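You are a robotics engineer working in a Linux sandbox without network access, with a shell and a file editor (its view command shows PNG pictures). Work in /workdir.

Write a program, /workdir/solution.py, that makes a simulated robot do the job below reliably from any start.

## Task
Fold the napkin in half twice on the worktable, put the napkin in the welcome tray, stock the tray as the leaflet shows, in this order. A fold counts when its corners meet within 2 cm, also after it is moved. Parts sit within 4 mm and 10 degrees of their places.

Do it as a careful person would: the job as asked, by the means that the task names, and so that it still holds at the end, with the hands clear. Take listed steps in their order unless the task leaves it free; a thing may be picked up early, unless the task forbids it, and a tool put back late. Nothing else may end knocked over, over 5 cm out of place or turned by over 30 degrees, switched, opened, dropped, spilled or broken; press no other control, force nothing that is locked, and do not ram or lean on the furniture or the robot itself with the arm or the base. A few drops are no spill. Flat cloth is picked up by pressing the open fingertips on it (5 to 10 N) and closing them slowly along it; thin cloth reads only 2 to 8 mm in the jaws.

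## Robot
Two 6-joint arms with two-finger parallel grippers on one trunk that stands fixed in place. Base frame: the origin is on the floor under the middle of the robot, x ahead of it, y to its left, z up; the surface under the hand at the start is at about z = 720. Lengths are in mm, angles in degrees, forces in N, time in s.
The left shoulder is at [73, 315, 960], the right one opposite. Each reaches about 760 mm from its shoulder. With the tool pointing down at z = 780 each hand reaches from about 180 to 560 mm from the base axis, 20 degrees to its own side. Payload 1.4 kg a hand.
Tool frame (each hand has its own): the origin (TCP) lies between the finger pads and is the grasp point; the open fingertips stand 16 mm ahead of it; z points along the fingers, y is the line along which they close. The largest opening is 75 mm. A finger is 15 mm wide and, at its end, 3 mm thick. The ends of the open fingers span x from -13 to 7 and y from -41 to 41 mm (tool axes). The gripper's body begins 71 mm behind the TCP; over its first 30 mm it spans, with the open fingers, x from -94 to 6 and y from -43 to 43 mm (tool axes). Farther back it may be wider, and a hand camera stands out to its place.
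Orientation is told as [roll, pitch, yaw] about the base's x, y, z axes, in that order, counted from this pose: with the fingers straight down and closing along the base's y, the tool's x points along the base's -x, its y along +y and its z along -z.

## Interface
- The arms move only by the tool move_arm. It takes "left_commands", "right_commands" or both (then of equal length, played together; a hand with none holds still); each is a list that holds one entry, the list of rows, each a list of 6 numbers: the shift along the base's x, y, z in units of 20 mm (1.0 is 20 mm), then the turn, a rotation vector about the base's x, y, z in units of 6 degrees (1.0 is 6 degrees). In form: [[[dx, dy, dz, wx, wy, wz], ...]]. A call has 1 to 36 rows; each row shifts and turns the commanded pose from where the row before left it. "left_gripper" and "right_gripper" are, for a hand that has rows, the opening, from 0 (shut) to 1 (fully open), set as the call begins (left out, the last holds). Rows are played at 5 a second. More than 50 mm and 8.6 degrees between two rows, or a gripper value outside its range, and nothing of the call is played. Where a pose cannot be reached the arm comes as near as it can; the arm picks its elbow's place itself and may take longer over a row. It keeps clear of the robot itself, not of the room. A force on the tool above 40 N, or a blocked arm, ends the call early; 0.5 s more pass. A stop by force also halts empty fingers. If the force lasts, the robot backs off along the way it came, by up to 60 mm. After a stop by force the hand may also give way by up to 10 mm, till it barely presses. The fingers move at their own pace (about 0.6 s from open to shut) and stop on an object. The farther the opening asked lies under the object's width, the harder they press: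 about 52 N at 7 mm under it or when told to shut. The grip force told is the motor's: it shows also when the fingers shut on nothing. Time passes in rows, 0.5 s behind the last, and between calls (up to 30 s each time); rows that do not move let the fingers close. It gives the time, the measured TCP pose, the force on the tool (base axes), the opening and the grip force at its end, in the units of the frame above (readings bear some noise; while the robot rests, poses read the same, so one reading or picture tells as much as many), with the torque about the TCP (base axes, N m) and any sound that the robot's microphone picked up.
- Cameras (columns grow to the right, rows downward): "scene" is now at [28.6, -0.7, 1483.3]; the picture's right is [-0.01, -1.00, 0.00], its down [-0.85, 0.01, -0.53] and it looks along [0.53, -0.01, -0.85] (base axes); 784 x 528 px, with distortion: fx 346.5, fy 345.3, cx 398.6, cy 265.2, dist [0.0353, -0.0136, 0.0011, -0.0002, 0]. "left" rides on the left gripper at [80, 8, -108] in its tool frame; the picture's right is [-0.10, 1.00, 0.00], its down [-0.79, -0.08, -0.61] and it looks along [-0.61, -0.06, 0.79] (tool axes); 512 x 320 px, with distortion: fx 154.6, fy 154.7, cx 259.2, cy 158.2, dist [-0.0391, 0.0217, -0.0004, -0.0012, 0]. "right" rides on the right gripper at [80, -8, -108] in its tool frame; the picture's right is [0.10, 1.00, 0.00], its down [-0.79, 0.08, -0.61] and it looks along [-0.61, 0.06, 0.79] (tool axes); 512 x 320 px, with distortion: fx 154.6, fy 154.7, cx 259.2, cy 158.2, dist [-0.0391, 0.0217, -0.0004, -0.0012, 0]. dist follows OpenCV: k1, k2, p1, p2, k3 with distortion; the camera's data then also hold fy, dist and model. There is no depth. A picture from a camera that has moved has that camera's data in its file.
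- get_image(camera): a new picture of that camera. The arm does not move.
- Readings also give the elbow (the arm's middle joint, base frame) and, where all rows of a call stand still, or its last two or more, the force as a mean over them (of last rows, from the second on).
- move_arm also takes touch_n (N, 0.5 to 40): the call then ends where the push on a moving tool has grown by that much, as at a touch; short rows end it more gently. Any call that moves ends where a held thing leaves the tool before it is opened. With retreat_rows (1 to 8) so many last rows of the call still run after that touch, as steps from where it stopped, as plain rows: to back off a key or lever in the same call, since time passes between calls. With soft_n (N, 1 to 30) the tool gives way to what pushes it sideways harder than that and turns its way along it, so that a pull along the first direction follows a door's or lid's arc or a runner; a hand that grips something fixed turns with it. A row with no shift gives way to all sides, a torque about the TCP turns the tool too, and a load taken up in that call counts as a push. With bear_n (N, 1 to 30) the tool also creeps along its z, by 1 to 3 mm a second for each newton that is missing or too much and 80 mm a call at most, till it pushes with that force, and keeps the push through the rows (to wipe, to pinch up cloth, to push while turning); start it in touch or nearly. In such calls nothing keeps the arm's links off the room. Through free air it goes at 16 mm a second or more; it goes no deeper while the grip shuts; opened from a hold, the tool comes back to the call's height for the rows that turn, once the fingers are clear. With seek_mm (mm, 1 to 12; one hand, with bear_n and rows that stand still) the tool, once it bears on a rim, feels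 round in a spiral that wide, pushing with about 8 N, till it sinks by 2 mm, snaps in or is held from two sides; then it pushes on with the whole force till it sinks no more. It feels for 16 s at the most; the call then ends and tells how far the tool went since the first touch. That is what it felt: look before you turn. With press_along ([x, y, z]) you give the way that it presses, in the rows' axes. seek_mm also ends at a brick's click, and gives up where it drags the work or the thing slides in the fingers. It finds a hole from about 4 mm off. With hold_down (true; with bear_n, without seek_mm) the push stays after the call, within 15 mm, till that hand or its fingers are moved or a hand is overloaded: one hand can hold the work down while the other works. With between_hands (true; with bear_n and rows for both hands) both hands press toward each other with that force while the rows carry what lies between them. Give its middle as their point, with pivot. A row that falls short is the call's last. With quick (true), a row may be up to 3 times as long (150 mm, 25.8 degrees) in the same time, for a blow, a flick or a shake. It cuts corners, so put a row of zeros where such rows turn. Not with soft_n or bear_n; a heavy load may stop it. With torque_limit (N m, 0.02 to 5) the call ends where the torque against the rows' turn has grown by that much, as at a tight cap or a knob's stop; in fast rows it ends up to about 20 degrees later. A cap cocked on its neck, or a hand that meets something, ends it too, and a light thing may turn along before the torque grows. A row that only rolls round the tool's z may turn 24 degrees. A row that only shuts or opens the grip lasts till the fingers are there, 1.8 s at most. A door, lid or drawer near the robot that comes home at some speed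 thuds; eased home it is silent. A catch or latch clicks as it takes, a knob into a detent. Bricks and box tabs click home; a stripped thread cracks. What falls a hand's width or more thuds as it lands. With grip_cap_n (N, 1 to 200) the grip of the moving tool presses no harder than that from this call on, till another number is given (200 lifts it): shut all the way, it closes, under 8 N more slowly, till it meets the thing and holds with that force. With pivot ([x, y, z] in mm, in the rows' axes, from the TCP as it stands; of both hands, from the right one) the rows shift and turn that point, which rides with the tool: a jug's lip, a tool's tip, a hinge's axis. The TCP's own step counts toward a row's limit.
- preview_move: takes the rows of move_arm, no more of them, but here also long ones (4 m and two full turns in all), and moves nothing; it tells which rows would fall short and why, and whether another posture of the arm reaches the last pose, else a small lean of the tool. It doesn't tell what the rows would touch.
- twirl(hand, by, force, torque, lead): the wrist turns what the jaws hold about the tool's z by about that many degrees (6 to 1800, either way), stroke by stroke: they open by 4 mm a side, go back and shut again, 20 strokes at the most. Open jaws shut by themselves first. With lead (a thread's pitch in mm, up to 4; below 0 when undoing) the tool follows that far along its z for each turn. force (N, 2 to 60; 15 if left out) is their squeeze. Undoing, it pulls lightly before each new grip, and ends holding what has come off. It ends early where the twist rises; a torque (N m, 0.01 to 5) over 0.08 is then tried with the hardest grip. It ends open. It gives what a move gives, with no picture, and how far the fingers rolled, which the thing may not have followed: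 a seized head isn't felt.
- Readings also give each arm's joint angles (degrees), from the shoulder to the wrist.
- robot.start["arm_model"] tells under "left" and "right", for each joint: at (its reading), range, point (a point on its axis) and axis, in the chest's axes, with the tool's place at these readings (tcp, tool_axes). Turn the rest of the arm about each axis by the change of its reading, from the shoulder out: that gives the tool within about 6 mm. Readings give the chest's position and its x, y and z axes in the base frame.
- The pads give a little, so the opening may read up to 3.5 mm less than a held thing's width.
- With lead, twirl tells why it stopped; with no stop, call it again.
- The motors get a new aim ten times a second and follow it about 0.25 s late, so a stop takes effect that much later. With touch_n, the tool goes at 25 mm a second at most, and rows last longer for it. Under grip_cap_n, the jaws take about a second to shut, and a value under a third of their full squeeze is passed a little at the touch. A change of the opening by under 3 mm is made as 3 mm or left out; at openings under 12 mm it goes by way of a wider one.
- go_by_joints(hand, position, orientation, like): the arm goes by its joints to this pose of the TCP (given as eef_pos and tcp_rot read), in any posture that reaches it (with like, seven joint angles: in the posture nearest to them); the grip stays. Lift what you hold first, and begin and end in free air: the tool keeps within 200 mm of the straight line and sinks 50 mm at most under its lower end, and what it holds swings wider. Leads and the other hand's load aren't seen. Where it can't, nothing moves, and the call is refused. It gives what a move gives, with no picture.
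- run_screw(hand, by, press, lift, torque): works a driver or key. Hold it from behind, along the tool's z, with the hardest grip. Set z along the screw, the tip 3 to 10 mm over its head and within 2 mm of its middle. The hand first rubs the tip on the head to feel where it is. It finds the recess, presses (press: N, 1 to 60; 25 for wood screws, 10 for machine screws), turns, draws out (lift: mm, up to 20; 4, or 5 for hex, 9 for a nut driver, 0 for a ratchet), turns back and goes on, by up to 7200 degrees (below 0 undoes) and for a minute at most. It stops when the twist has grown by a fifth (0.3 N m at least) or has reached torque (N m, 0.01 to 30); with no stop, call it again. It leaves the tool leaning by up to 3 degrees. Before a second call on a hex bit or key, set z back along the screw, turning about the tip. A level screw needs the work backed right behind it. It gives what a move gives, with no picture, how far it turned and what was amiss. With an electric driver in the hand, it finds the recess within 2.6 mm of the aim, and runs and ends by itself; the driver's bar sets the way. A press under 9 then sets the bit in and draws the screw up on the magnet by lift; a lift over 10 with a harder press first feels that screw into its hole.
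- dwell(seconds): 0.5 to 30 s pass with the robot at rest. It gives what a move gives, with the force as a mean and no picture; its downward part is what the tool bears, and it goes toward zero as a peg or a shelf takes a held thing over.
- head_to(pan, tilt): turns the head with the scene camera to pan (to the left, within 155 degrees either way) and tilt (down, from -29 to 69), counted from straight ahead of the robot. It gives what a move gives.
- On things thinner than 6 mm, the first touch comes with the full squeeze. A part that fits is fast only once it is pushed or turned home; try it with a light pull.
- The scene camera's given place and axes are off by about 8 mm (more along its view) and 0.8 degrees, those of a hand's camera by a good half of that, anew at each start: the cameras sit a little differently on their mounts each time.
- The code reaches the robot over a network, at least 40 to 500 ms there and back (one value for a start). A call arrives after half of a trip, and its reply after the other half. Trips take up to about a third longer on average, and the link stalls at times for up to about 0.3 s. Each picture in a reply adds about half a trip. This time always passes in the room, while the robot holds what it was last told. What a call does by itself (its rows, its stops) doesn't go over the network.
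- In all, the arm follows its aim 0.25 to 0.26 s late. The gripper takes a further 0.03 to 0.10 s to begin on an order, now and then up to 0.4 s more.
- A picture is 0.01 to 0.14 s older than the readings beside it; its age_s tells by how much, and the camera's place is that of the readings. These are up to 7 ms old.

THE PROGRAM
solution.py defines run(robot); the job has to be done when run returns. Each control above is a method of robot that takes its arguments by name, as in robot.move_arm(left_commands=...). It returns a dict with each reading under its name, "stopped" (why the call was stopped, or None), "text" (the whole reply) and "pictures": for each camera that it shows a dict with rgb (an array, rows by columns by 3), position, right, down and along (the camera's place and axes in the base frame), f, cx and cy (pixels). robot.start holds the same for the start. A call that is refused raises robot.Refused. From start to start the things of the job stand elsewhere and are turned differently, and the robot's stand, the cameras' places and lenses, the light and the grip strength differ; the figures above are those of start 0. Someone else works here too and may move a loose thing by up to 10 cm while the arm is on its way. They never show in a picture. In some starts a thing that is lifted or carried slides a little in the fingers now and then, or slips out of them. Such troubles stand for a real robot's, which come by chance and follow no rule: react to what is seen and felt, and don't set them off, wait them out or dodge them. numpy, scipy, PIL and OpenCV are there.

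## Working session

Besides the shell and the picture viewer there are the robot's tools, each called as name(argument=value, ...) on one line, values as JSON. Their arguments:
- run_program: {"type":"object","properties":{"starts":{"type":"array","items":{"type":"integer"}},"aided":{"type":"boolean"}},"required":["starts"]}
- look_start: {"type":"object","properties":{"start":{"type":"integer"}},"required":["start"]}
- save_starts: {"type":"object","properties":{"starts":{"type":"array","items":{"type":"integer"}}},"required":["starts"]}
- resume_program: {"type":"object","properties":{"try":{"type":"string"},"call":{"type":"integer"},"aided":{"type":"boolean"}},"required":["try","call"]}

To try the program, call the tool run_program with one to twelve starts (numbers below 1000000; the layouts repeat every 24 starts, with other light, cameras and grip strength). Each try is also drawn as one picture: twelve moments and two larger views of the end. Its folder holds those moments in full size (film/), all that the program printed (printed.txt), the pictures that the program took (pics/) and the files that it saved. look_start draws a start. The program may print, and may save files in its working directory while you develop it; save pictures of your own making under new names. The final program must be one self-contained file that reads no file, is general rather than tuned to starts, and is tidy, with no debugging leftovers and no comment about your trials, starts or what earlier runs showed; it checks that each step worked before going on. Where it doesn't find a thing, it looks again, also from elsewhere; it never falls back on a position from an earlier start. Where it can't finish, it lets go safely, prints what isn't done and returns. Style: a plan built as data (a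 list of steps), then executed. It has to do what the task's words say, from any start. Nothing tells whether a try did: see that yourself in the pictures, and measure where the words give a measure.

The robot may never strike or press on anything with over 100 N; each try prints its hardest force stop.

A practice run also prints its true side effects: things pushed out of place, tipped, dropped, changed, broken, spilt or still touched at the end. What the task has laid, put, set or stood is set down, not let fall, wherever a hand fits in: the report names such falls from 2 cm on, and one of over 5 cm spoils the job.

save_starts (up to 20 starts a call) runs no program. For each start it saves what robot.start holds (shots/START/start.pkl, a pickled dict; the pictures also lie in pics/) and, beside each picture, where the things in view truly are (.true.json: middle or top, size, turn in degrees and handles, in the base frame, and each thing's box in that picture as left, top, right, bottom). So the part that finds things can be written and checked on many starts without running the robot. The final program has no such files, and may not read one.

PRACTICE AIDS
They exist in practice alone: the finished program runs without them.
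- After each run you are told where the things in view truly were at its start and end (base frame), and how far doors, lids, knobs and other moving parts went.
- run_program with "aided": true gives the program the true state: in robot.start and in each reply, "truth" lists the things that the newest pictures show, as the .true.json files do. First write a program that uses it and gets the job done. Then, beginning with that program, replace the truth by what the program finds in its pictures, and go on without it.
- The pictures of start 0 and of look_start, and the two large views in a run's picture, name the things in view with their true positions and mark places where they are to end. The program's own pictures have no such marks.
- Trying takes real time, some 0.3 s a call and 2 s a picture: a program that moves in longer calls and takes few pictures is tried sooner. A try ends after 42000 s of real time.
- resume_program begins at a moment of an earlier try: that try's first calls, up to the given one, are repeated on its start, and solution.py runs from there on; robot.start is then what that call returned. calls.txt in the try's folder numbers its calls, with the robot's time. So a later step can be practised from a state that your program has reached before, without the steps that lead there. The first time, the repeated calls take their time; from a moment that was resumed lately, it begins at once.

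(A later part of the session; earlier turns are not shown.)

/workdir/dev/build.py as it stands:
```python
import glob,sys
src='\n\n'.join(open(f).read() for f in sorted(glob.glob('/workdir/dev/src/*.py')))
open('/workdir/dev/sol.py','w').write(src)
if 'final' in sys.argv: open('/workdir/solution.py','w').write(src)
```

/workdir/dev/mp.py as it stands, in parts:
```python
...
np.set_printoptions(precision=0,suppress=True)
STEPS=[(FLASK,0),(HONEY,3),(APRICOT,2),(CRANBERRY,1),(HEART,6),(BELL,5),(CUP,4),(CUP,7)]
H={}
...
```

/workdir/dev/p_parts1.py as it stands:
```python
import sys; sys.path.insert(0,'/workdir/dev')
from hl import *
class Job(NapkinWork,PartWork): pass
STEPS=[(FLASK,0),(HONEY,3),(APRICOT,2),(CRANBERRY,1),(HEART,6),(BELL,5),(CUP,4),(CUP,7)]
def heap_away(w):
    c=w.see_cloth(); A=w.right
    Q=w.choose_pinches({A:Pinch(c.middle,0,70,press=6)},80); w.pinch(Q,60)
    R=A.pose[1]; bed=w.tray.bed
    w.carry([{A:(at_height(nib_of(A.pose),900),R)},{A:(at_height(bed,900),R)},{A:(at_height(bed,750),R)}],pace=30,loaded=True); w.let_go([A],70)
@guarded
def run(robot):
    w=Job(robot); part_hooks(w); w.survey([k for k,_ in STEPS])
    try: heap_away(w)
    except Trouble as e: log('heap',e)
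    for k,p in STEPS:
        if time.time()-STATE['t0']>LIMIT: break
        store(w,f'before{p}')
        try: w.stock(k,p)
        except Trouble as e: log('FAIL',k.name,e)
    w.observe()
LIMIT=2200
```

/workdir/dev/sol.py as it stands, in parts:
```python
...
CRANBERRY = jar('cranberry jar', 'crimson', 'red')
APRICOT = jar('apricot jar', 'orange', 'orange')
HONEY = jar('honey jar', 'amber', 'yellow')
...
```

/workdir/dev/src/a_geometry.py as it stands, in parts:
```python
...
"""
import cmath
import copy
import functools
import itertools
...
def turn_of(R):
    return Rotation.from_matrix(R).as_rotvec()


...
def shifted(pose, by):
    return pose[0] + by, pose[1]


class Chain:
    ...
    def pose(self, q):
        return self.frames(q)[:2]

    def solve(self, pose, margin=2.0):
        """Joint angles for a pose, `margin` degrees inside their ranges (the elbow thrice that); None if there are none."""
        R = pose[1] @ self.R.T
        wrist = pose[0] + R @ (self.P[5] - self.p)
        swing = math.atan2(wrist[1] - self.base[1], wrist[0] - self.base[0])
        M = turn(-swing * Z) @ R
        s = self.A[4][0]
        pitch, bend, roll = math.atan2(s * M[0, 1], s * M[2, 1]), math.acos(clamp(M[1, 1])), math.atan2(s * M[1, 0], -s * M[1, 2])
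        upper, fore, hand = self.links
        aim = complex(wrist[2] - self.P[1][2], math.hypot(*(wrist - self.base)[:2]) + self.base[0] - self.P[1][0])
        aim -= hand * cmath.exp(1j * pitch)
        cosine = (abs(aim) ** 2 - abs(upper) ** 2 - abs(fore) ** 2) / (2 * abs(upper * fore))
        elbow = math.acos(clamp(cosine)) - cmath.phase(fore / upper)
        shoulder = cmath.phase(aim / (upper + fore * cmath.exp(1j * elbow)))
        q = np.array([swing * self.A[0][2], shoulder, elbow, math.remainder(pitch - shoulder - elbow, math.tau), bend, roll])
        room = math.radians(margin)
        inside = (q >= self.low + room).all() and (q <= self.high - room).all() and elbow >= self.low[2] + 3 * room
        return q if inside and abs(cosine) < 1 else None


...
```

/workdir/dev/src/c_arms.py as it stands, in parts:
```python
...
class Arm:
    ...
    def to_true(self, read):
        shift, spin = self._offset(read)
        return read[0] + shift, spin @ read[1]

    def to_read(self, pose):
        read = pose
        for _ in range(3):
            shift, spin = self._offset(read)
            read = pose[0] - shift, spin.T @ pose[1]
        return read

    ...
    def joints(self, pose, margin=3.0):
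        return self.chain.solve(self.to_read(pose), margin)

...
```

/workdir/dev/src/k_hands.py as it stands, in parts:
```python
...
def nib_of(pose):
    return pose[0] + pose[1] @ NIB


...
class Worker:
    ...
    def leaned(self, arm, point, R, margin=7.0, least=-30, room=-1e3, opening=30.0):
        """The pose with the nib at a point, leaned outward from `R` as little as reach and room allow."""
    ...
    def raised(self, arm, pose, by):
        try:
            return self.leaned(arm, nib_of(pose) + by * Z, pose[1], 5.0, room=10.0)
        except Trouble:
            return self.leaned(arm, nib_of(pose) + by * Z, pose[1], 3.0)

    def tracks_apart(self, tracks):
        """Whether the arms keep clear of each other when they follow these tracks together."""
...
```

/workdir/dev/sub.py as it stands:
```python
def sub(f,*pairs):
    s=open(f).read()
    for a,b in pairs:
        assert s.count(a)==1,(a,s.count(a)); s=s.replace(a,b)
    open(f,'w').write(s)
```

View /workdir/dev/a.png

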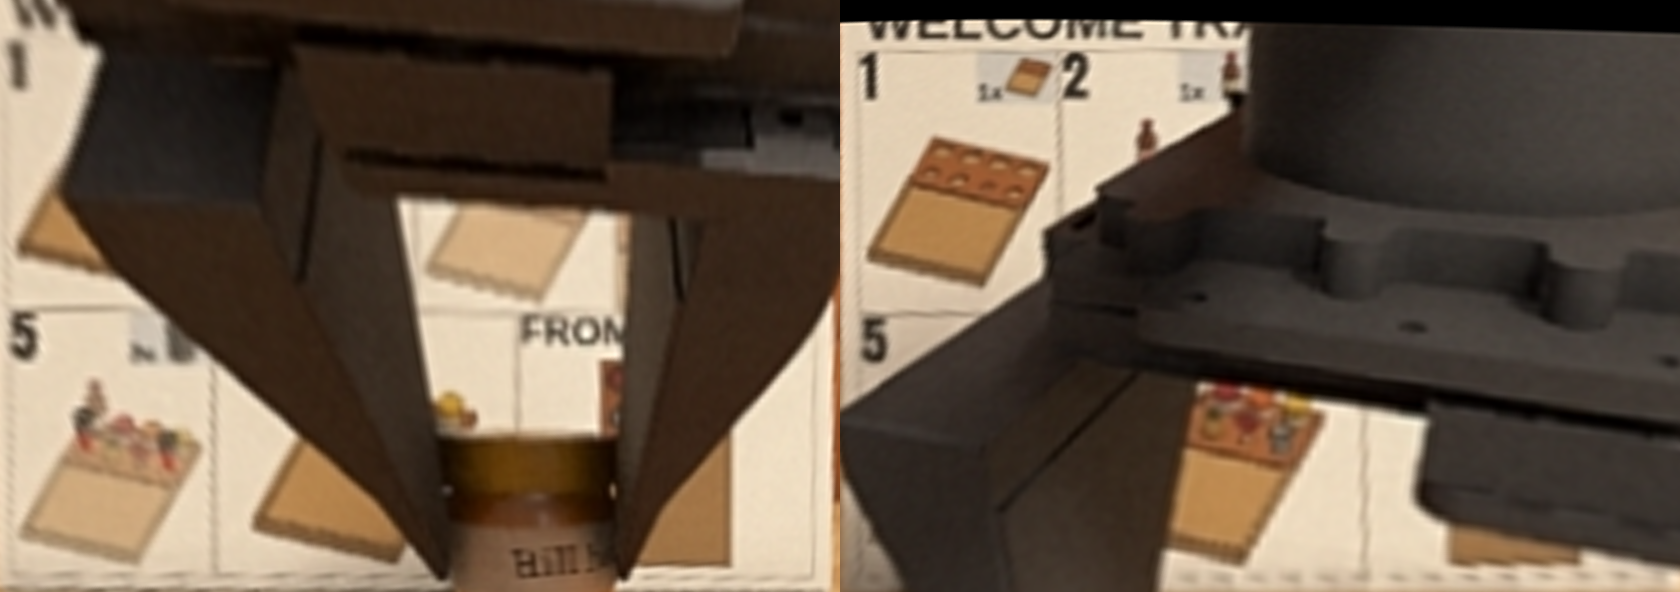

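```bash
cd /workdir/dev; python - <<'E'
from sub import sub
sub('src/a_geometry.py',
("""    def solve(self, pose, margin=2.0):""","""    def nearest(self, pose, q, margin=4.0):
        \"\"\"Joint angles near `q` that reach a pose's place as well as they can, and its orientation next.\"\"\"
        def gaps(q):
            p, R = self.pose(q)
            return np.r_[p - pose[0], 60 * turn_of(R @ pose[1].T)]

        low, high = self.low + np.radians(margin) * np.array([1, 1, 3, 1, 1, 1]), self.high - np.radians(margin)
        return least_squares(gaps, np.clip(q, low + 1e-3, high - 1e-3), bounds=(low, high), xtol=1e-3).x

    def solve(self, pose, margin=2.0):"""))
sub('src/k_hands.py',
("""        try:
            return self.leaned(arm, nib_of(pose) + by * Z, pose[1], 5.0, room=10.0)
        except Trouble:
            return self.leaned(arm, nib_of(pose) + by * Z, pose[1], 3.0)
""","""        for margin, room in ((5.0, 10.0), (3.0, -1e3)):
            with contextlib.suppress(Trouble):
                return self.leaned(arm, nib_of(pose) + by * Z, pose[1], margin, room=room)
        q = arm.joints(pose, -5)
        return arm.to_true(arm.chain.pose(arm.chain.nearest(arm.to_read(shifted(pose, by * Z)), arm.q if q is None else q)))
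"""))
sub('src/a_geometry.py',("import cmath\n","import cmath\nimport contextlib\n"))
for f in ('mp.py','p_parts1.py'): sub(f,("(HONEY,3),(APRICOT,2),(CRANBERRY,1)","(CRANBERRY,1),(APRICOT,2),(HONEY,3)"))
E
sed -n 1,58p src/a_geometry.py; python build.py; timeout 570 python mp.py 15 22 8 1 2>&1 | cut -c1-600; cat ../solution.py
```

```text
"""Folds the napkin twice, lays it in the welcome tray and stocks the tray as the leaflet shows.

Lengths are in mm. A pose is a pair (position, rotation matrix). The head camera, levelled on the
table's edges, gives a map of the table top. Hand pictures are matched to that map, which tells
where the soft arms truly are; all work is done in the frame of that map.
"""
import cmath
import contextlib
import copy
import functools
import itertools
import math
from dataclasses import dataclass, field, replace

import cv2
import numpy as np
from scipy import ndimage
from scipy.optimize import least_squares, minimize
from scipy.spatial.transform import Rotation

# ---------------------------------------------------------------- geometry

X, Y, Z = np.eye(3)
DOWN = np.diag([-1.0, 1.0, -1.0])
JOINTS = [0, 1, 3, 4, 5, 6]


class Trouble(Exception):
    """A step did not work out."""


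def first(candidates, complaint):
    """The first candidate that is not None."""
    for candidate in candidates:
        if candidate is not None:
            return candidate
    raise Trouble(complaint)


def norm(v):
    return math.sqrt(np.vdot(v, v))


def clamp(value, low=-1.0, high=1.0):
    return min(max(value, low), high)


def unit(v):
    v = np.asarray(v, float)
    return v / max(norm(v), 1e-9)


def flat(v):
    return np.array([v[0], v[1], 0.0])


def at_height(p, z):
    return np.array([p[0], p[1], z], float)
15: cpu 8+16 fits 1.00 0.68 0.70 flask:l25>S c1 | flask:r-0>P c0 | cranb:l0>S c0 | cranb:r-5>P c0 | apric:l0>S c0 | apric:r-5>P c3 | honey:l5>S c0 | honey:r25>P c1 | heart:l0>S c0 | heart:r15>P c1 | bell:l-5>S c0 | bell:r-0>P c0 | cup:r35>P c3 | cup:l-0>S c0 | cup:r25>P c2 lev 150 gap 229  room -4 (left finger vs 11@[405.   1. 740.] nib [400.   6. 757.] in ['make', 'set_down', 'release', 'move']) j3 20 short 0 t 488
22: cpu 8+29 fits 0.97 0.82 0.70 flask~:l-0>L c1 3s | flask~:r45>S c3 | flask:r40>P c3 | cranb:l-10>S c2 | cranb:r50>P c4 2s | apric:r40>P c4 | honey~:l0>L c1 6s | honey~:l40>S c5 | honey:r45>P c4 | heart:l0>S c0 | heart:r25>P c1 | bell:l-5>S c1 | bell:r30>P c4 | cup:l-0>S c0 | cup:r25>P c2 | cup:r-25>P c3 lev 150 gap 196  room -10 (right finger vs 6@[ 661. -427.  729.] nib [ 685. -458.  729.] in ['stock', 'make', 'insert']) j3 17 short 0 t 613
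8: cpu 7+40 fits 1.00 0.77 0.69 flask:l-0>S c0 | flask:r35>P c2 | cranb:l-15>S c2 | cranb:r50>P c4 3s | apric:r40>P c4 2s | honey:l-10>S c1 | honey:r40>P c4 | heart~:l1>L c2 5s | heart~:r44>S c6 | heart:r25>P c2 | bell:r30>P c4 | cup~:l-24>L c3 8s | cup~:l-30>S c5 3s | cup:r-15>P c2 | cup:l-0>S c0 | cup:r30>P c3 lev 150 gap 251  room -11 (right finger vs 6@[ 590. -579.  729.] nib [ 558. -538.  730.] in ['stock', 'make', 'insert', 'move']) j3 18 short 0 t 592
1: cpu 8+28 fits 1.00 0.84 0.69 flask~:l-0>L c2 3s | flask~:r45>S c3 | flask:r25>P c1 | cranb~:l30>L c2 4s | cranb~:r-33>S c6 4s | cranb:r-35>P c3 | apric:l0>S c0 | apric:r30>P c2 | honey:l0>S c0 | honey:r30>P c3 | heart:r20>P c1 | bell:r35>P c4 | cup:l-0>S c0 | cup:r-5>P c2 | cup:r40>P c3 lev 150 gap 208  room -11 (right finger vs 6@[ 607. -384.  729.] nib [ 634. -409.  730.] in ['stock', 'make', 'insert']) j3 22 short 0 t 537
import sys; sys.path.insert(0,'/workdir/dev')
from p_parts1 import run
```

run_program(starts=[840,841,843,844,845,846,848,850,851,853,857,862], aided=true)

```text
start 840: the program ran to its end; ended at 1379 s after 547 calls; force stops 1, the hardest at 40 N; side effects: none; picture: runs/083_start840/film.png
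truly, at the start (base frame, mm): napkin middle [457.0, 40.0, 742.0], its own corners [[462.0, 38.0, 720.0], [503.0, -40.0, 725.0], [401.0, 6.0, 721.0], [464.0, 132.0, 721.0]], 20% lying open; worktable top [660.0, -5.0, 720.0], turned -90.0 degrees; welcome tray top [536.0, -276.0, 726.0], turned 166.0 degrees; welcome tray middle [521.0, -337.0, 734.0], turned 166.0 degrees; schnapps flask middle [333.0, 363.0, 790.0], turned -149.0 degrees; cranberry jam jar middle [661.0, 262.0, 740.0], turned -86.0 degrees; apricot jam jar middle [267.0, 301.0, 740.0], turned 87.0 degrees; little honey jar middle [602.0, 360.0, 753.0], turned -122.0 degrees; pewter cup middle [539.0, 404.0, 751.0], turned 52.0 degrees; pewter cup middle [424.0, 365.0, 751.0], turned -92.0 degrees; souvenir cow bell middle [422.0, 285.0, 757.0], turned -92.0 degrees; wooden heart middle [410.0, 481.0, 730.0], turned 179.0 degrees; pantry board middle [463.0, 324.0, 724.0], turned -92.0 degrees
truly, at the end (base frame, mm): napkin middle [528.0, -296.0, 744.0], its own corners [[546.0, -273.0, 726.0], [580.0, -352.0, 728.0], [491.0, -358.0, 727.0], [514.0, -244.0, 754.0]], 18% lying open; worktable top [660.0, -5.0, 720.0], turned -90.0 degrees; welcome tray top [536.0, -276.0, 726.0], turned 166.0 degrees; welcome tray middle [521.0, -337.0, 734.0], turned 166.0 degrees; schnapps flask middle [567.0, -498.0, 787.0], turned 84.0 degrees; cranberry jam jar middle [512.0, -486.0, 750.0], turned 50.0 degrees; apricot jam jar middle [459.0, -471.0, 750.0], turned 155.0 degrees; little honey jar middle [407.0, -459.0, 750.0], turned -140.0 degrees; pewter cup middle [423.0, -395.0, 748.0], turned -36.0 degrees; pewter cup middle [576.0, -437.0, 750.0], turned -125.0 degrees; souvenir cow bell middle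 [527.0, -420.0, 754.0], turned 164.0 degrees; wooden heart middle [474.0, -405.0, 756.0], turned 164.0 degrees

start 841: the program ran to its end; ended at 11 s after 9 calls; force stops 0; side effects: none; picture: runs/083_start841/film.png
truly, at the start (base frame, mm): napkin middle [457.0, -60.0, 742.0], its own corners [[462.0, -62.0, 720.0], [503.0, -140.0, 725.0], [401.0, -94.0, 721.0], [464.0, 32.0, 721.0]], 20% lying open; worktable top [660.0, -105.0, 720.0], turned -90.0 degrees; welcome tray top [431.0, -384.0, 726.0], turned -90.0 degrees; welcome tray middle [494.0, -384.0, 734.0], turned -90.0 degrees; schnapps flask middle [609.0, 392.0, 740.0], turned 180.0 degrees; cranberry jam jar middle [654.0, 196.0, 740.0], turned 95.0 degrees; apricot jam jar middle [322.0, 159.0, 753.0], turned 1.0 degrees; little honey jar middle [534.0, 312.0, 753.0], turned -153.0 degrees; pewter cup middle [360.0, 285.0, 751.0], turned 122.0 degrees; pewter cup middle [420.0, 270.0, 751.0], turned -90.0 degrees; souvenir cow bell middle [420.0, 190.0, 757.0], turned -90.0 degrees; wooden heart middle [369.0, 155.0, 759.0], turned 92.0 degrees; pantry board middle [460.0, 230.0, 724.0], turned -90.0 degrees
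truly, at the end (base frame, mm): napkin middle [457.0, -60.0, 742.0], its own corners [[462.0, -62.0, 720.0], [503.0, -140.0, 725.0], [401.0, -94.0, 721.0], [464.0, 32.0, 721.0]], 20% lying open; worktable top [660.0, -105.0, 720.0], turned -90.0 degrees; welcome tray top [431.0, -384.0, 726.0], turned -90.0 degrees; welcome tray middle [494.0, -384.0, 734.0], turned -90.0 degrees; schnapps flask middle [609.0, 392.0, 740.0], turned 180.0 degrees; cranberry jam jar middle [654.0, 196.0, 740.0], turned 95.0 degrees; apricot jam jar middle [322.0, 159.0, 753.0], turned 1.0 degrees; little honey jar middle [534.0, 312.0, 753.0], turned -153.0 degrees; pewter cup middle [360.0, 285.0, 751.0], turned 122.0 degrees; pewter cup middle [420.0, 270.0, 751.0], turned -90.0 degrees; souvenir cow bell middle [420.0, 190.0, 757.0], turned -90.0 degrees; wooden heart middle [369.0, 155.0, 759.0], turned 92.0 degrees
EXC   self.head, middle = level_on_table(self.body.picture('scene'))
                        ~~~~~~~~~~~~~~^^^^^^^^^^^^^^^^^^^^^^^^^^^^
  File "/workdir/dev/sol.py", line 287, in level_on_table
    raise Trouble("the table's edges do not fit together")
sol.Trouble: the table's edges do not fit together

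start 843: the program ran to its end; ended at 1117 s after 544 calls; force stops 0; side effects: none; picture: runs/083_start843/film.png
truly, at the start (base frame, mm): napkin middle [457.0, 40.0, 742.0], its own corners [[462.0, 38.0, 720.0], [503.0, -40.0, 725.0], [401.0, 6.0, 721.0], [464.0, 132.0, 721.0]], 20% lying open; worktable top [660.0, -5.0, 720.0], turned -90.0 degrees; welcome tray top [536.0, -342.0, 726.0], turned 124.0 degrees; welcome tray middle [484.0, -378.0, 734.0], turned 124.0 degrees; schnapps flask middle [494.0, 492.0, 740.0], turned -1.0 degrees; cranberry jam jar middle [652.0, 255.0, 740.0], turned 93.0 degrees; apricot jam jar middle [351.0, 200.0, 740.0], turned 1.0 degrees; little honey jar middle [495.0, 290.0, 753.0], turned -90.0 degrees; pewter cup middle [495.0, 370.0, 751.0], turned -90.0 degrees; pewter cup middle [367.0, 412.0, 751.0], turned 123.0 degrees; souvenir cow bell middle [420.0, 290.0, 757.0], turned -90.0 degrees; wooden heart middle [280.0, 363.0, 730.0], turned 129.0 degrees; pantry board middle [460.0, 330.0, 724.0], turned -90.0 degrees
truly, at the end (base frame, mm): napkin middle [539.0, -329.0, 743.0], its own corners [[576.0, -307.0, 727.0], [598.0, -403.0, 735.0], [462.0, -375.0, 727.0], [561.0, -262.0, 727.0]], 21% lying open; worktable top [660.0, -5.0, 720.0], turned -90.0 degrees; welcome tray top [536.0, -342.0, 726.0], turned 124.0 degrees; welcome tray middle [484.0, -378.0, 734.0], turned 124.0 degrees; schnapps flask middle [494.0, 492.0, 740.0], turned -1.0 degrees; cranberry jam jar middle [378.0, -482.0, 750.0], turned 165.0 degrees; apricot jam jar middle [349.0, -438.0, 750.0], turned -7.0 degrees; little honey jar middle [316.0, -392.0, 750.0], turned 127.0 degrees; pewter cup middle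 [467.0, -490.0, 748.0], turned 148.0 degrees; pewter cup middle [374.0, -353.0, 748.0], turned 11.0 degrees; souvenir cow bell middle [434.0, -445.0, 754.0], turned 119.0 degrees; wooden heart middle [280.0, 363.0, 730.0], turned 129.0 degrees

start 844: the program ran to its end; ended at 1275 s after 511 calls; force stops 0; side effects: none; picture: runs/083_start844/film.png
truly, at the start (base frame, mm): napkin middle [507.0, -60.0, 742.0], its own corners [[512.0, -62.0, 720.0], [553.0, -140.0, 725.0], [451.0, -94.0, 721.0], [514.0, 32.0, 721.0]], 20% lying open; worktable top [710.0, -105.0, 720.0], turned -90.0 degrees; welcome tray top [546.0, -400.0, 726.0], turned 156.0 degrees; welcome tray middle [520.0, -457.0, 734.0], turned 156.0 degrees; schnapps flask middle [651.0, 252.0, 790.0], turned -50.0 degrees; cranberry jam jar middle [388.0, 215.0, 753.0], turned 89.0 degrees; apricot jam jar middle [316.0, 316.0, 740.0], turned -93.0 degrees; little honey jar middle [545.0, 190.0, 753.0], turned -90.0 degrees; pewter cup middle [560.0, 358.0, 736.0], turned -4.0 degrees; pewter cup middle [647.0, 361.0, 736.0], turned 178.0 degrees; souvenir cow bell middle [470.0, 190.0, 757.0], turned -90.0 degrees; wooden heart middle [434.0, 311.0, 759.0], turned -64.0 degrees; pantry board middle [510.0, 230.0, 724.0], turned -90.0 degrees
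truly, at the end (base frame, mm): napkin middle [536.0, -416.0, 741.0], its own corners [[577.0, -400.0, 727.0], [603.0, -473.0, 741.0], [497.0, -448.0, 727.0], [554.0, -342.0, 730.0]], 21% lying open; worktable top [710.0, -105.0, 720.0], turned -90.0 degrees; welcome tray top [546.0, -400.0, 726.0], turned 156.0 degrees; welcome tray middle [520.0, -457.0, 734.0], turned 156.0 degrees; schnapps flask middle [535.0, -623.0, 787.0], turned -159.0 degrees; cranberry jam jar middle [484.0, -603.0, 750.0], turned 1.0 degrees; apricot jam jar middle [436.0, -579.0, 750.0], turned -13.0 degrees; little honey jar middle [384.0, -555.0, 750.0], turned -179.0 degrees; pewter cup middle [570.0, -562.0, 751.0], turned -89.0 degrees; pewter cup middle [413.0, -494.0, 748.0], turned 170.0 degrees; souvenir cow bell middle [512.0, -538.0, 754.0], turned -25.0 degrees; wooden heart middle [460.0, -516.0, 756.0], turned -22.0 degrees

start 845: the program ran to its end; ended at 1406 s after 507 calls; force stops 0; side effects: none; picture: runs/083_start845/film.png
truly, at the start (base frame, mm): napkin middle [457.0, 40.0, 742.0], its own corners [[462.0, 38.0, 720.0], [503.0, -40.0, 725.0], [401.0, 6.0, 721.0], [464.0, 132.0, 721.0]], 20% lying open; worktable top [660.0, -5.0, 720.0], turned -90.0 degrees; welcome tray top [485.0, -279.0, 726.0], turned 180.0 degrees; welcome tray middle [485.0, -342.0, 734.0], turned 180.0 degrees; schnapps flask middle [541.0, 495.0, 740.0], turned 1.0 degrees; cranberry jam jar middle [592.0, 264.0, 753.0], turned -176.0 degrees; apricot jam jar middle [258.0, 251.0, 739.0], turned 107.0 degrees; little honey jar middle [644.0, 383.0, 740.0], turned -89.0 degrees; pewter cup middle [487.0, 371.0, 751.0], turned -88.0 degrees; pewter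 cup middle [398.0, 463.0, 736.0], turned -8.0 degrees; souvenir cow bell middle [415.0, 288.0, 757.0], turned -88.0 degrees; wooden heart middle [311.0, 468.0, 730.0], turned 8.0 degrees; pantry board middle [454.0, 329.0, 724.0], turned -88.0 degrees; welcome tray leaflet middle [721.0, -66.0, 853.0], turned -89.0 degrees
truly, at the end (base frame, mm): napkin middle [467.0, -376.0, 745.0], its own corners [[344.0, -386.0, 725.0], [504.0, -340.0, 739.0], [498.0, -312.0, 747.0], [553.0, -290.0, 734.0]], 23% lying open; worktable top [660.0, -5.0, 720.0], turned -90.0 degrees; welcome tray top [483.0, -280.0, 726.0], turned 180.0 degrees; welcome tray middle [482.0, -343.0, 734.0], turned 180.0 degrees; schnapps flask middle [563.0, -488.0, 787.0], turned -3.0 degrees; cranberry jam jar middle [508.0, -488.0, 750.0], turned 63.0 degrees; apricot jam jar middle [455.0, -488.0, 750.0], turned 17.0 degrees; little honey jar middle [401.0, -491.0, 750.0], turned -32.0 degrees; pewter cup middle [487.0, 371.0, 751.0], turned -88.0 degrees; pewter cup middle [398.0, 463.0, 736.0], turned -8.0 degrees; souvenir cow bell middle [415.0, 288.0, 757.0], turned -88.0 degrees; wooden heart middle [450.0, -420.0, 769.0], turned 168.0 degrees

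start 846: the program ran to its end; ended at 974 s after 453 calls; force stops 0; side effects: none; picture: runs/083_start846/film.png
truly, at the start (base frame, mm): napkin middle [507.0, 40.0, 742.0], its own corners [[512.0, 38.0, 720.0], [553.0, -40.0, 725.0], [451.0, 6.0, 721.0], [514.0, 132.0, 721.0]], 20% lying open; worktable top [710.0, -5.0, 720.0], turned -90.0 degrees; welcome tray top [526.0, -356.0, 726.0], turned 30.0 degrees; welcome tray middle [494.0, -302.0, 734.0], turned 30.0 degrees; schnapps flask middle [604.0, 418.0, 790.0], turned 39.0 degrees; cranberry jam jar middle [688.0, 304.0, 740.0], turned 89.0 degrees; apricot jam jar middle [392.0, 195.0, 740.0], turned 7.0 degrees; little honey jar middle [530.0, 292.0, 753.0], turned -86.0 degrees; pewter cup middle [525.0, 372.0, 751.0], turned -86.0 degrees; pewter cup middle [357.0, 353.0, 751.0], turned 159.0 degrees; souvenir cow bell middle [441.0, 409.0, 757.0], turned -107.0 degrees; wooden heart middle [313.0, 444.0, 729.0], turned 37.0 degrees; pantry board middle [493.0, 330.0, 724.0], turned -86.0 degrees
truly, at the end (base frame, mm): napkin middle [528.0, -344.0, 744.0], its own corners [[567.0, -324.0, 727.0], [597.0, -407.0, 730.0], [463.0, -393.0, 727.0], [513.0, -277.0, 727.0]], 22% lying open; worktable top [710.0, -5.0, 720.0], turned -90.0 degrees; welcome tray top [527.0, -357.0, 726.0], turned 30.0 degrees; welcome tray middle [495.0, -303.0, 734.0], turned 30.0 degrees; schnapps flask middle [352.0, -219.0, 787.0], turned -36.0 degrees; cranberry jam jar middle [399.0, -192.0, 750.0], turned 6.0 degrees; apricot jam jar middle [445.0, -162.0, 750.0], turned 28.0 degrees; little honey jar middle [492.0, -137.0, 750.0], turned -80.0 degrees; pewter cup middle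 [518.0, -192.0, 750.0], turned 146.0 degrees; pewter cup middle [381.0, -278.0, 750.0], turned 95.0 degrees; souvenir cow bell middle [433.0, -247.0, 754.0], turned -159.0 degrees; wooden heart middle [480.0, -223.0, 756.0], turned -151.0 degrees

start 848: the program ran to its end; ended at 1824 s after 756 calls; force stops 0; side effects: none; picture: runs/083_start848/film.png
truly, at the start (base frame, mm): napkin middle [457.0, -110.0, 742.0], its own corners [[462.0, -112.0, 720.0], [503.0, -190.0, 725.0], [401.0, -144.0, 721.0], [464.0, -18.0, 721.0]], 20% lying open; worktable top [660.0, -155.0, 720.0], turned -90.0 degrees; welcome tray top [424.0, -521.0, 726.0], turned -109.0 degrees; welcome tray middle [484.0, -542.0, 734.0], turned -109.0 degrees; schnapps flask middle [545.0, 251.0, 790.0], turned -126.0 degrees; cranberry jam jar middle [601.0, 118.0, 753.0], turned 89.0 degrees; apricot jam jar middle [313.0, 124.0, 753.0], turned -146.0 degrees; little honey jar middle [595.0, 184.0, 753.0], turned -83.0 degrees; pewter cup middle [263.0, 209.0, 736.0], turned -89.0 degrees; pewter cup middle [462.0, 259.0, 751.0], turned -26.0 degrees; souvenir cow bell middle [420.0, 140.0, 757.0], turned -90.0 degrees; wooden heart middle [370.0, 313.0, 730.0], turned 179.0 degrees; pantry board middle [460.0, 180.0, 724.0], turned -90.0 degrees
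truly, at the end (base frame, mm): napkin middle [429.0, -532.0, 744.0], its own corners [[469.0, -510.0, 727.0], [475.0, -600.0, 732.0], [364.0, -576.0, 727.0], [425.0, -472.0, 727.0]], 19% lying open; worktable top [660.0, -155.0, 720.0], turned -90.0 degrees; welcome tray top [423.0, -521.0, 726.0], turned -109.0 degrees; welcome tray middle [483.0, -542.0, 734.0], turned -109.0 degrees; schnapps flask middle [649.0, -510.0, 787.0], turned 137.0 degrees; cranberry jam jar middle [628.0, -563.0, 750.0], turned 56.0 degrees; apricot jam jar middle [613.0, -613.0, 750.0], turned 154.0 degrees; little honey jar middle [594.0, -668.0, 750.0], turned 163.0 degrees; pewter cup middle [580.0, -481.0, 751.0], turned 21.0 degrees; pewter cup middle [529.0, -645.0, 748.0], turned -171.0 degrees; souvenir cow bell middle [565.0, -539.0, 754.0], turned -99.0 degrees; wooden heart middle [408.0, 19.0, 730.0], turned 151.0 degrees
truly, parts that move: ski bench wax drawer slides from 0 (shut) to 440 (open) mm: 0 at the start, 0 to 0 on the way, 0 at the end; yellow avalanche beacon mode dial turns from 0 (shut) to 120 (open) degrees: 0 at the start, 0 to 0 on the way, 0 at the end

start 850: the program ran to its end; ended at 985 s after 471 calls; force stops 0; side effects: none; picture: runs/083_start850/film.png
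truly, at the start (base frame, mm): napkin middle [507.0, -10.0, 742.0], its own corners [[512.0, -12.0, 720.0], [553.0, -90.0, 725.0], [451.0, -44.0, 721.0], [514.0, 82.0, 721.0]], 20% lying open; worktable top [710.0, -55.0, 720.0], turned -90.0 degrees; welcome tray top [593.0, -430.0, 726.0], turned 83.0 degrees; welcome tray middle [530.0, -422.0, 734.0], turned 83.0 degrees; schnapps flask middle [624.0, 436.0, 740.0], turned 179.0 degrees; cranberry jam jar middle [652.0, 237.0, 753.0], turned -150.0 degrees; apricot jam jar middle [380.0, 210.0, 753.0], turned -137.0 degrees; little honey jar middle [545.0, 240.0, 753.0], turned -90.0 degrees; pewter cup middle [712.0, 300.0, 736.0], turned -105.0 degrees; pewter cup middle [471.0, 343.0, 751.0], turned 57.0 degrees; souvenir cow bell middle [314.0, 311.0, 736.0], turned -90.0 degrees; wooden heart middle [353.0, 429.0, 730.0], turned -170.0 degrees; pantry board middle [510.0, 280.0, 724.0], turned -90.0 degrees
truly, at the end (base frame, mm): napkin middle [602.0, -421.0, 742.0], its own corners [[641.0, -396.0, 727.0], [663.0, -495.0, 731.0], [550.0, -455.0, 727.0], [613.0, -350.0, 727.0]], 21% lying open; worktable top [710.0, -55.0, 720.0], turned -90.0 degrees; welcome tray top [593.0, -431.0, 726.0], turned 83.0 degrees; welcome tray middle [530.0, -423.0, 734.0], turned 83.0 degrees; schnapps flask middle [374.0, -487.0, 787.0], turned -11.0 degrees; cranberry jam jar middle [381.0, -433.0, 750.0], turned 172.0 degrees; apricot jam jar middle [387.0, -376.0, 750.0], turned 110.0 degrees; little honey jar middle [396.0, -324.0, 750.0], turned -130.0 degrees; pewter cup middle [465.0, -334.0, 749.0], turned 96.0 degrees; pewter cup middle [443.0, -494.0, 748.0], turned -90.0 degrees; souvenir cow bell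 middle [450.0, -440.0, 754.0], turned -96.0 degrees; wooden heart middle [457.0, -384.0, 756.0], turned -95.0 degrees

start 851: the program ran to its end; ended at 1447 s after 579 calls; force stops 0; side effects: none; picture: runs/083_start851/film.png
truly, at the start (base frame, mm): napkin middle [457.0, -60.0, 742.0], its own corners [[462.0, -62.0, 720.0], [503.0, -140.0, 725.0], [401.0, -94.0, 721.0], [464.0, 32.0, 721.0]], 20% lying open; worktable top [660.0, -105.0, 720.0], turned -90.0 degrees; welcome tray top [479.0, -417.0, 726.0], turned 9.0 degrees; welcome tray middle [470.0, -355.0, 734.0], turned 9.0 degrees; schnapps flask middle [687.0, 217.0, 740.0], turned 87.0 degrees; cranberry jam jar middle [570.0, 190.0, 753.0], turned -90.0 degrees; apricot jam jar middle [331.0, 94.0, 740.0], turned -5.0 degrees; little honey jar middle [262.0, 205.0, 739.0], turned 94.0 degrees; pewter cup middle [495.0, 270.0, 751.0], turned -90.0 degrees; pewter cup middle [420.0, 270.0, 751.0], turned -90.0 degrees; souvenir cow bell middle [420.0, 190.0, 757.0], turned -90.0 degrees; wooden heart middle [416.0, 369.0, 730.0], turned 180.0 degrees; pantry board middle [460.0, 230.0, 724.0], turned -90.0 degrees
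truly, at the end (base frame, mm): napkin middle [471.0, -409.0, 746.0], its own corners [[496.0, -394.0, 735.0], [518.0, -482.0, 729.0], [428.0, -449.0, 727.0], [466.0, -366.0, 730.0]], 19% lying open; worktable top [660.0, -105.0, 720.0], turned -90.0 degrees; welcome tray top [481.0, -417.0, 726.0], turned 8.0 degrees; welcome tray middle [472.0, -355.0, 734.0], turned 8.0 degrees; schnapps flask middle [303.0, -264.0, 747.0], turned 39.0 degrees; cranberry jam jar middle [422.0, -216.0, 750.0], turned -24.0 degrees; apricot jam jar middle [479.0, -207.0, 750.0], turned -31.0 degrees; little honey jar middle [531.0, -198.0, 750.0], turned 47.0 degrees; pewter cup middle [536.0, -273.0, 750.0], turned -152.0 degrees; pewter cup middle [380.0, -290.0, 748.0], turned 167.0 degrees; souvenir cow bell middle [434.0, -282.0, 754.0], turned -171.0 degrees; wooden heart middle [489.0, -272.0, 756.0], turned -173.0 degrees

start 853: the program ran to its end; ended at 931 s after 403 calls; force stops 0; side effects: none; picture: runs/083_start853/film.png
truly, at the start (base frame, mm): napkin middle [454.0, -25.0, 744.0], its own corners [[460.0, -11.0, 721.0], [500.0, -105.0, 721.0], [404.0, -33.0, 721.0], [461.0, 56.0, 721.0]], 20% lying open; worktable top [660.0, -55.0, 720.0], turned -90.0 degrees; welcome tray top [493.0, -224.0, 726.0], turned 180.0 degrees; welcome tray middle [492.0, -287.0, 734.0], turned 180.0 degrees; schnapps flask middle [686.0, 344.0, 740.0], turned 92.0 degrees; cranberry jam jar middle [660.0, 233.0, 740.0], turned -89.0 degrees; apricot jam jar middle [358.0, 226.0, 753.0], turned -20.0 degrees; little honey jar middle [495.0, 243.0, 753.0], turned -88.0 degrees; pewter cup middle [485.0, 360.0, 751.0], turned 12.0 degrees; pewter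 cup middle [418.0, 320.0, 751.0], turned -88.0 degrees; souvenir cow bell middle [363.0, 360.0, 757.0], turned 123.0 degrees; wooden heart middle [320.0, 304.0, 759.0], turned -89.0 degrees; pantry board middle [459.0, 282.0, 724.0], turned -88.0 degrees
truly, at the end (base frame, mm): napkin middle [497.0, -265.0, 744.0], its own corners [[519.0, -226.0, 739.0], [530.0, -277.0, 727.0], [507.0, -255.0, 726.0], [465.0, -204.0, 727.0]], 18% lying open; worktable top [660.0, -55.0, 720.0], turned -90.0 degrees; welcome tray top [493.0, -224.0, 726.0], turned 180.0 degrees; welcome tray middle [492.0, -287.0, 734.0], turned 180.0 degrees; schnapps flask middle [573.0, -433.0, 787.0], turned -66.0 degrees; cranberry jam jar middle [518.0, -431.0, 750.0], turned 97.0 degrees; apricot jam jar middle [462.0, -432.0, 750.0], turned -101.0 degrees; little honey jar middle [410.0, -431.0, 750.0], turned 141.0 degrees; pewter cup middle [411.0, -364.0, 748.0], turned -79.0 degrees; pewter cup middle [574.0, -364.0, 748.0], turned -115.0 degrees; souvenir cow bell middle [518.0, -366.0, 754.0], turned -178.0 degrees; wooden heart middle [464.0, -365.0, 756.0], turned 177.0 degrees

start 857: the program ran to its end; ended at 1083 s after 430 calls; force stops 1, the hardest at 59 N; side effects: none; picture: runs/083_start857/film.png
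truly, at the start (base frame, mm): napkin middle [457.0, 90.0, 742.0], its own corners [[462.0, 88.0, 720.0], [503.0, 10.0, 725.0], [401.0, 56.0, 721.0], [464.0, 182.0, 721.0]], 20% lying open; worktable top [660.0, 45.0, 720.0], turned -90.0 degrees; welcome tray top [471.0, -310.0, 726.0], turned -2.0 degrees; welcome tray middle [474.0, -247.0, 734.0], turned -2.0 degrees; schnapps flask middle [688.0, 488.0, 740.0], turned 134.0 degrees; cranberry jam jar middle [660.0, 306.0, 740.0], turned -88.0 degrees; apricot jam jar middle [304.0, 279.0, 749.0], turned 84.0 degrees; little honey jar middle [495.0, 340.0, 753.0], turned -90.0 degrees; pewter cup middle [325.0, 385.0, 751.0], turned -87.0 degrees; pewter cup middle [471.0, 451.0, 751.0], turned -35.0 degrees; souvenir cow bell middle [353.0, 446.0, 757.0], turned -103.0 degrees; wooden heart middle [647.0, 407.0, 730.0], turned -75.0 degrees; pantry board middle [460.0, 380.0, 724.0], turned -90.0 degrees
truly, at the end (base frame, mm): napkin middle [477.0, -306.0, 743.0], its own corners [[518.0, -284.0, 727.0], [529.0, -385.0, 731.0], [416.0, -338.0, 727.0], [481.0, -251.0, 727.0]], 20% lying open; worktable top [660.0, 45.0, 720.0], turned -90.0 degrees; welcome tray top [471.0, -310.0, 726.0], turned -3.0 degrees; welcome tray middle [474.0, -247.0, 734.0], turned -3.0 degrees; schnapps flask middle [397.0, -98.0, 787.0], turned -96.0 degrees; cranberry jam jar middle [452.0, -101.0, 750.0], turned -36.0 degrees; apricot jam jar middle [507.0, -101.0, 750.0], turned 40.0 degrees; little honey jar middle [561.0, -106.0, 750.0], turned -178.0 degrees; pewter cup middle [395.0, -165.0, 748.0], turned 172.0 degrees; pewter cup middle [560.0, -173.0, 748.0], turned 174.0 degrees; souvenir cow bell middle [450.0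, -168.0, 754.0], turned 177.0 degrees; wooden heart middle [505.0, -171.0, 756.0], turned 175.0 degrees

start 862: the program ran to its end; ended at 1103 s after 466 calls; force stops 0; side effects: none; picture: runs/083_start862/film.png
truly, at the start (base frame, mm): napkin middle [507.0, -10.0, 742.0], its own corners [[512.0, -12.0, 720.0], [553.0, -90.0, 725.0], [451.0, -44.0, 721.0], [514.0, 82.0, 721.0]], 20% lying open; worktable top [710.0, -55.0, 720.0], turned -90.0 degrees; welcome tray top [488.0, -397.0, 726.0], turned -100.0 degrees; welcome tray middle [550.0, -408.0, 734.0], turned -100.0 degrees; schnapps flask middle [611.0, 434.0, 740.0], turned 1.0 degrees; cranberry jam jar middle [620.0, 240.0, 753.0], turned -90.0 degrees; apricot jam jar middle [388.0, 218.0, 753.0], turned -89.0 degrees; little honey jar middle [313.0, 330.0, 739.0], turned -91.0 degrees; pewter cup middle [545.0, 320.0, 751.0], turned -90.0 degrees; pewter cup middle [473.0, 347.0, 751.0], turned 90.0 degrees; souvenir cow bell middle [470.0, 240.0, 757.0], turned -90.0 degrees; wooden heart middle [412.0, 352.0, 759.0], turned 38.0 degrees; pantry board middle [510.0, 280.0, 724.0], turned -90.0 degrees
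truly, at the end (base frame, mm): napkin middle [496.0, -406.0, 741.0], its own corners [[533.0, -385.0, 727.0], [570.0, -455.0, 747.0], [436.0, -429.0, 727.0], [474.0, -338.0, 727.0]], 21% lying open; worktable top [710.0, -55.0, 720.0], turned -90.0 degrees; welcome tray top [488.0, -397.0, 726.0], turned -100.0 degrees; welcome tray middle [550.0, -408.0, 734.0], turned -100.0 degrees; schnapps flask middle [708.0, -350.0, 787.0], turned 179.0 degrees; cranberry jam jar middle [697.0, -407.0, 750.0], turned -137.0 degrees; apricot jam jar middle [688.0, -459.0, 750.0], turned -159.0 degrees; little honey jar middle [678.0, -513.0, 750.0], turned 107.0 degrees; pewter cup middle [647.0, -343.0, 752.0], turned -179.0 degrees; pewter cup middle [613.0, -501.0, 748.0], turned 139.0 degrees; souvenir cow bell middle [631.0, -396.0, 754.0], turned -101.0 degrees; wooden heart middle [639.0, -451.0, 744.0], turned -99.0 degrees
```

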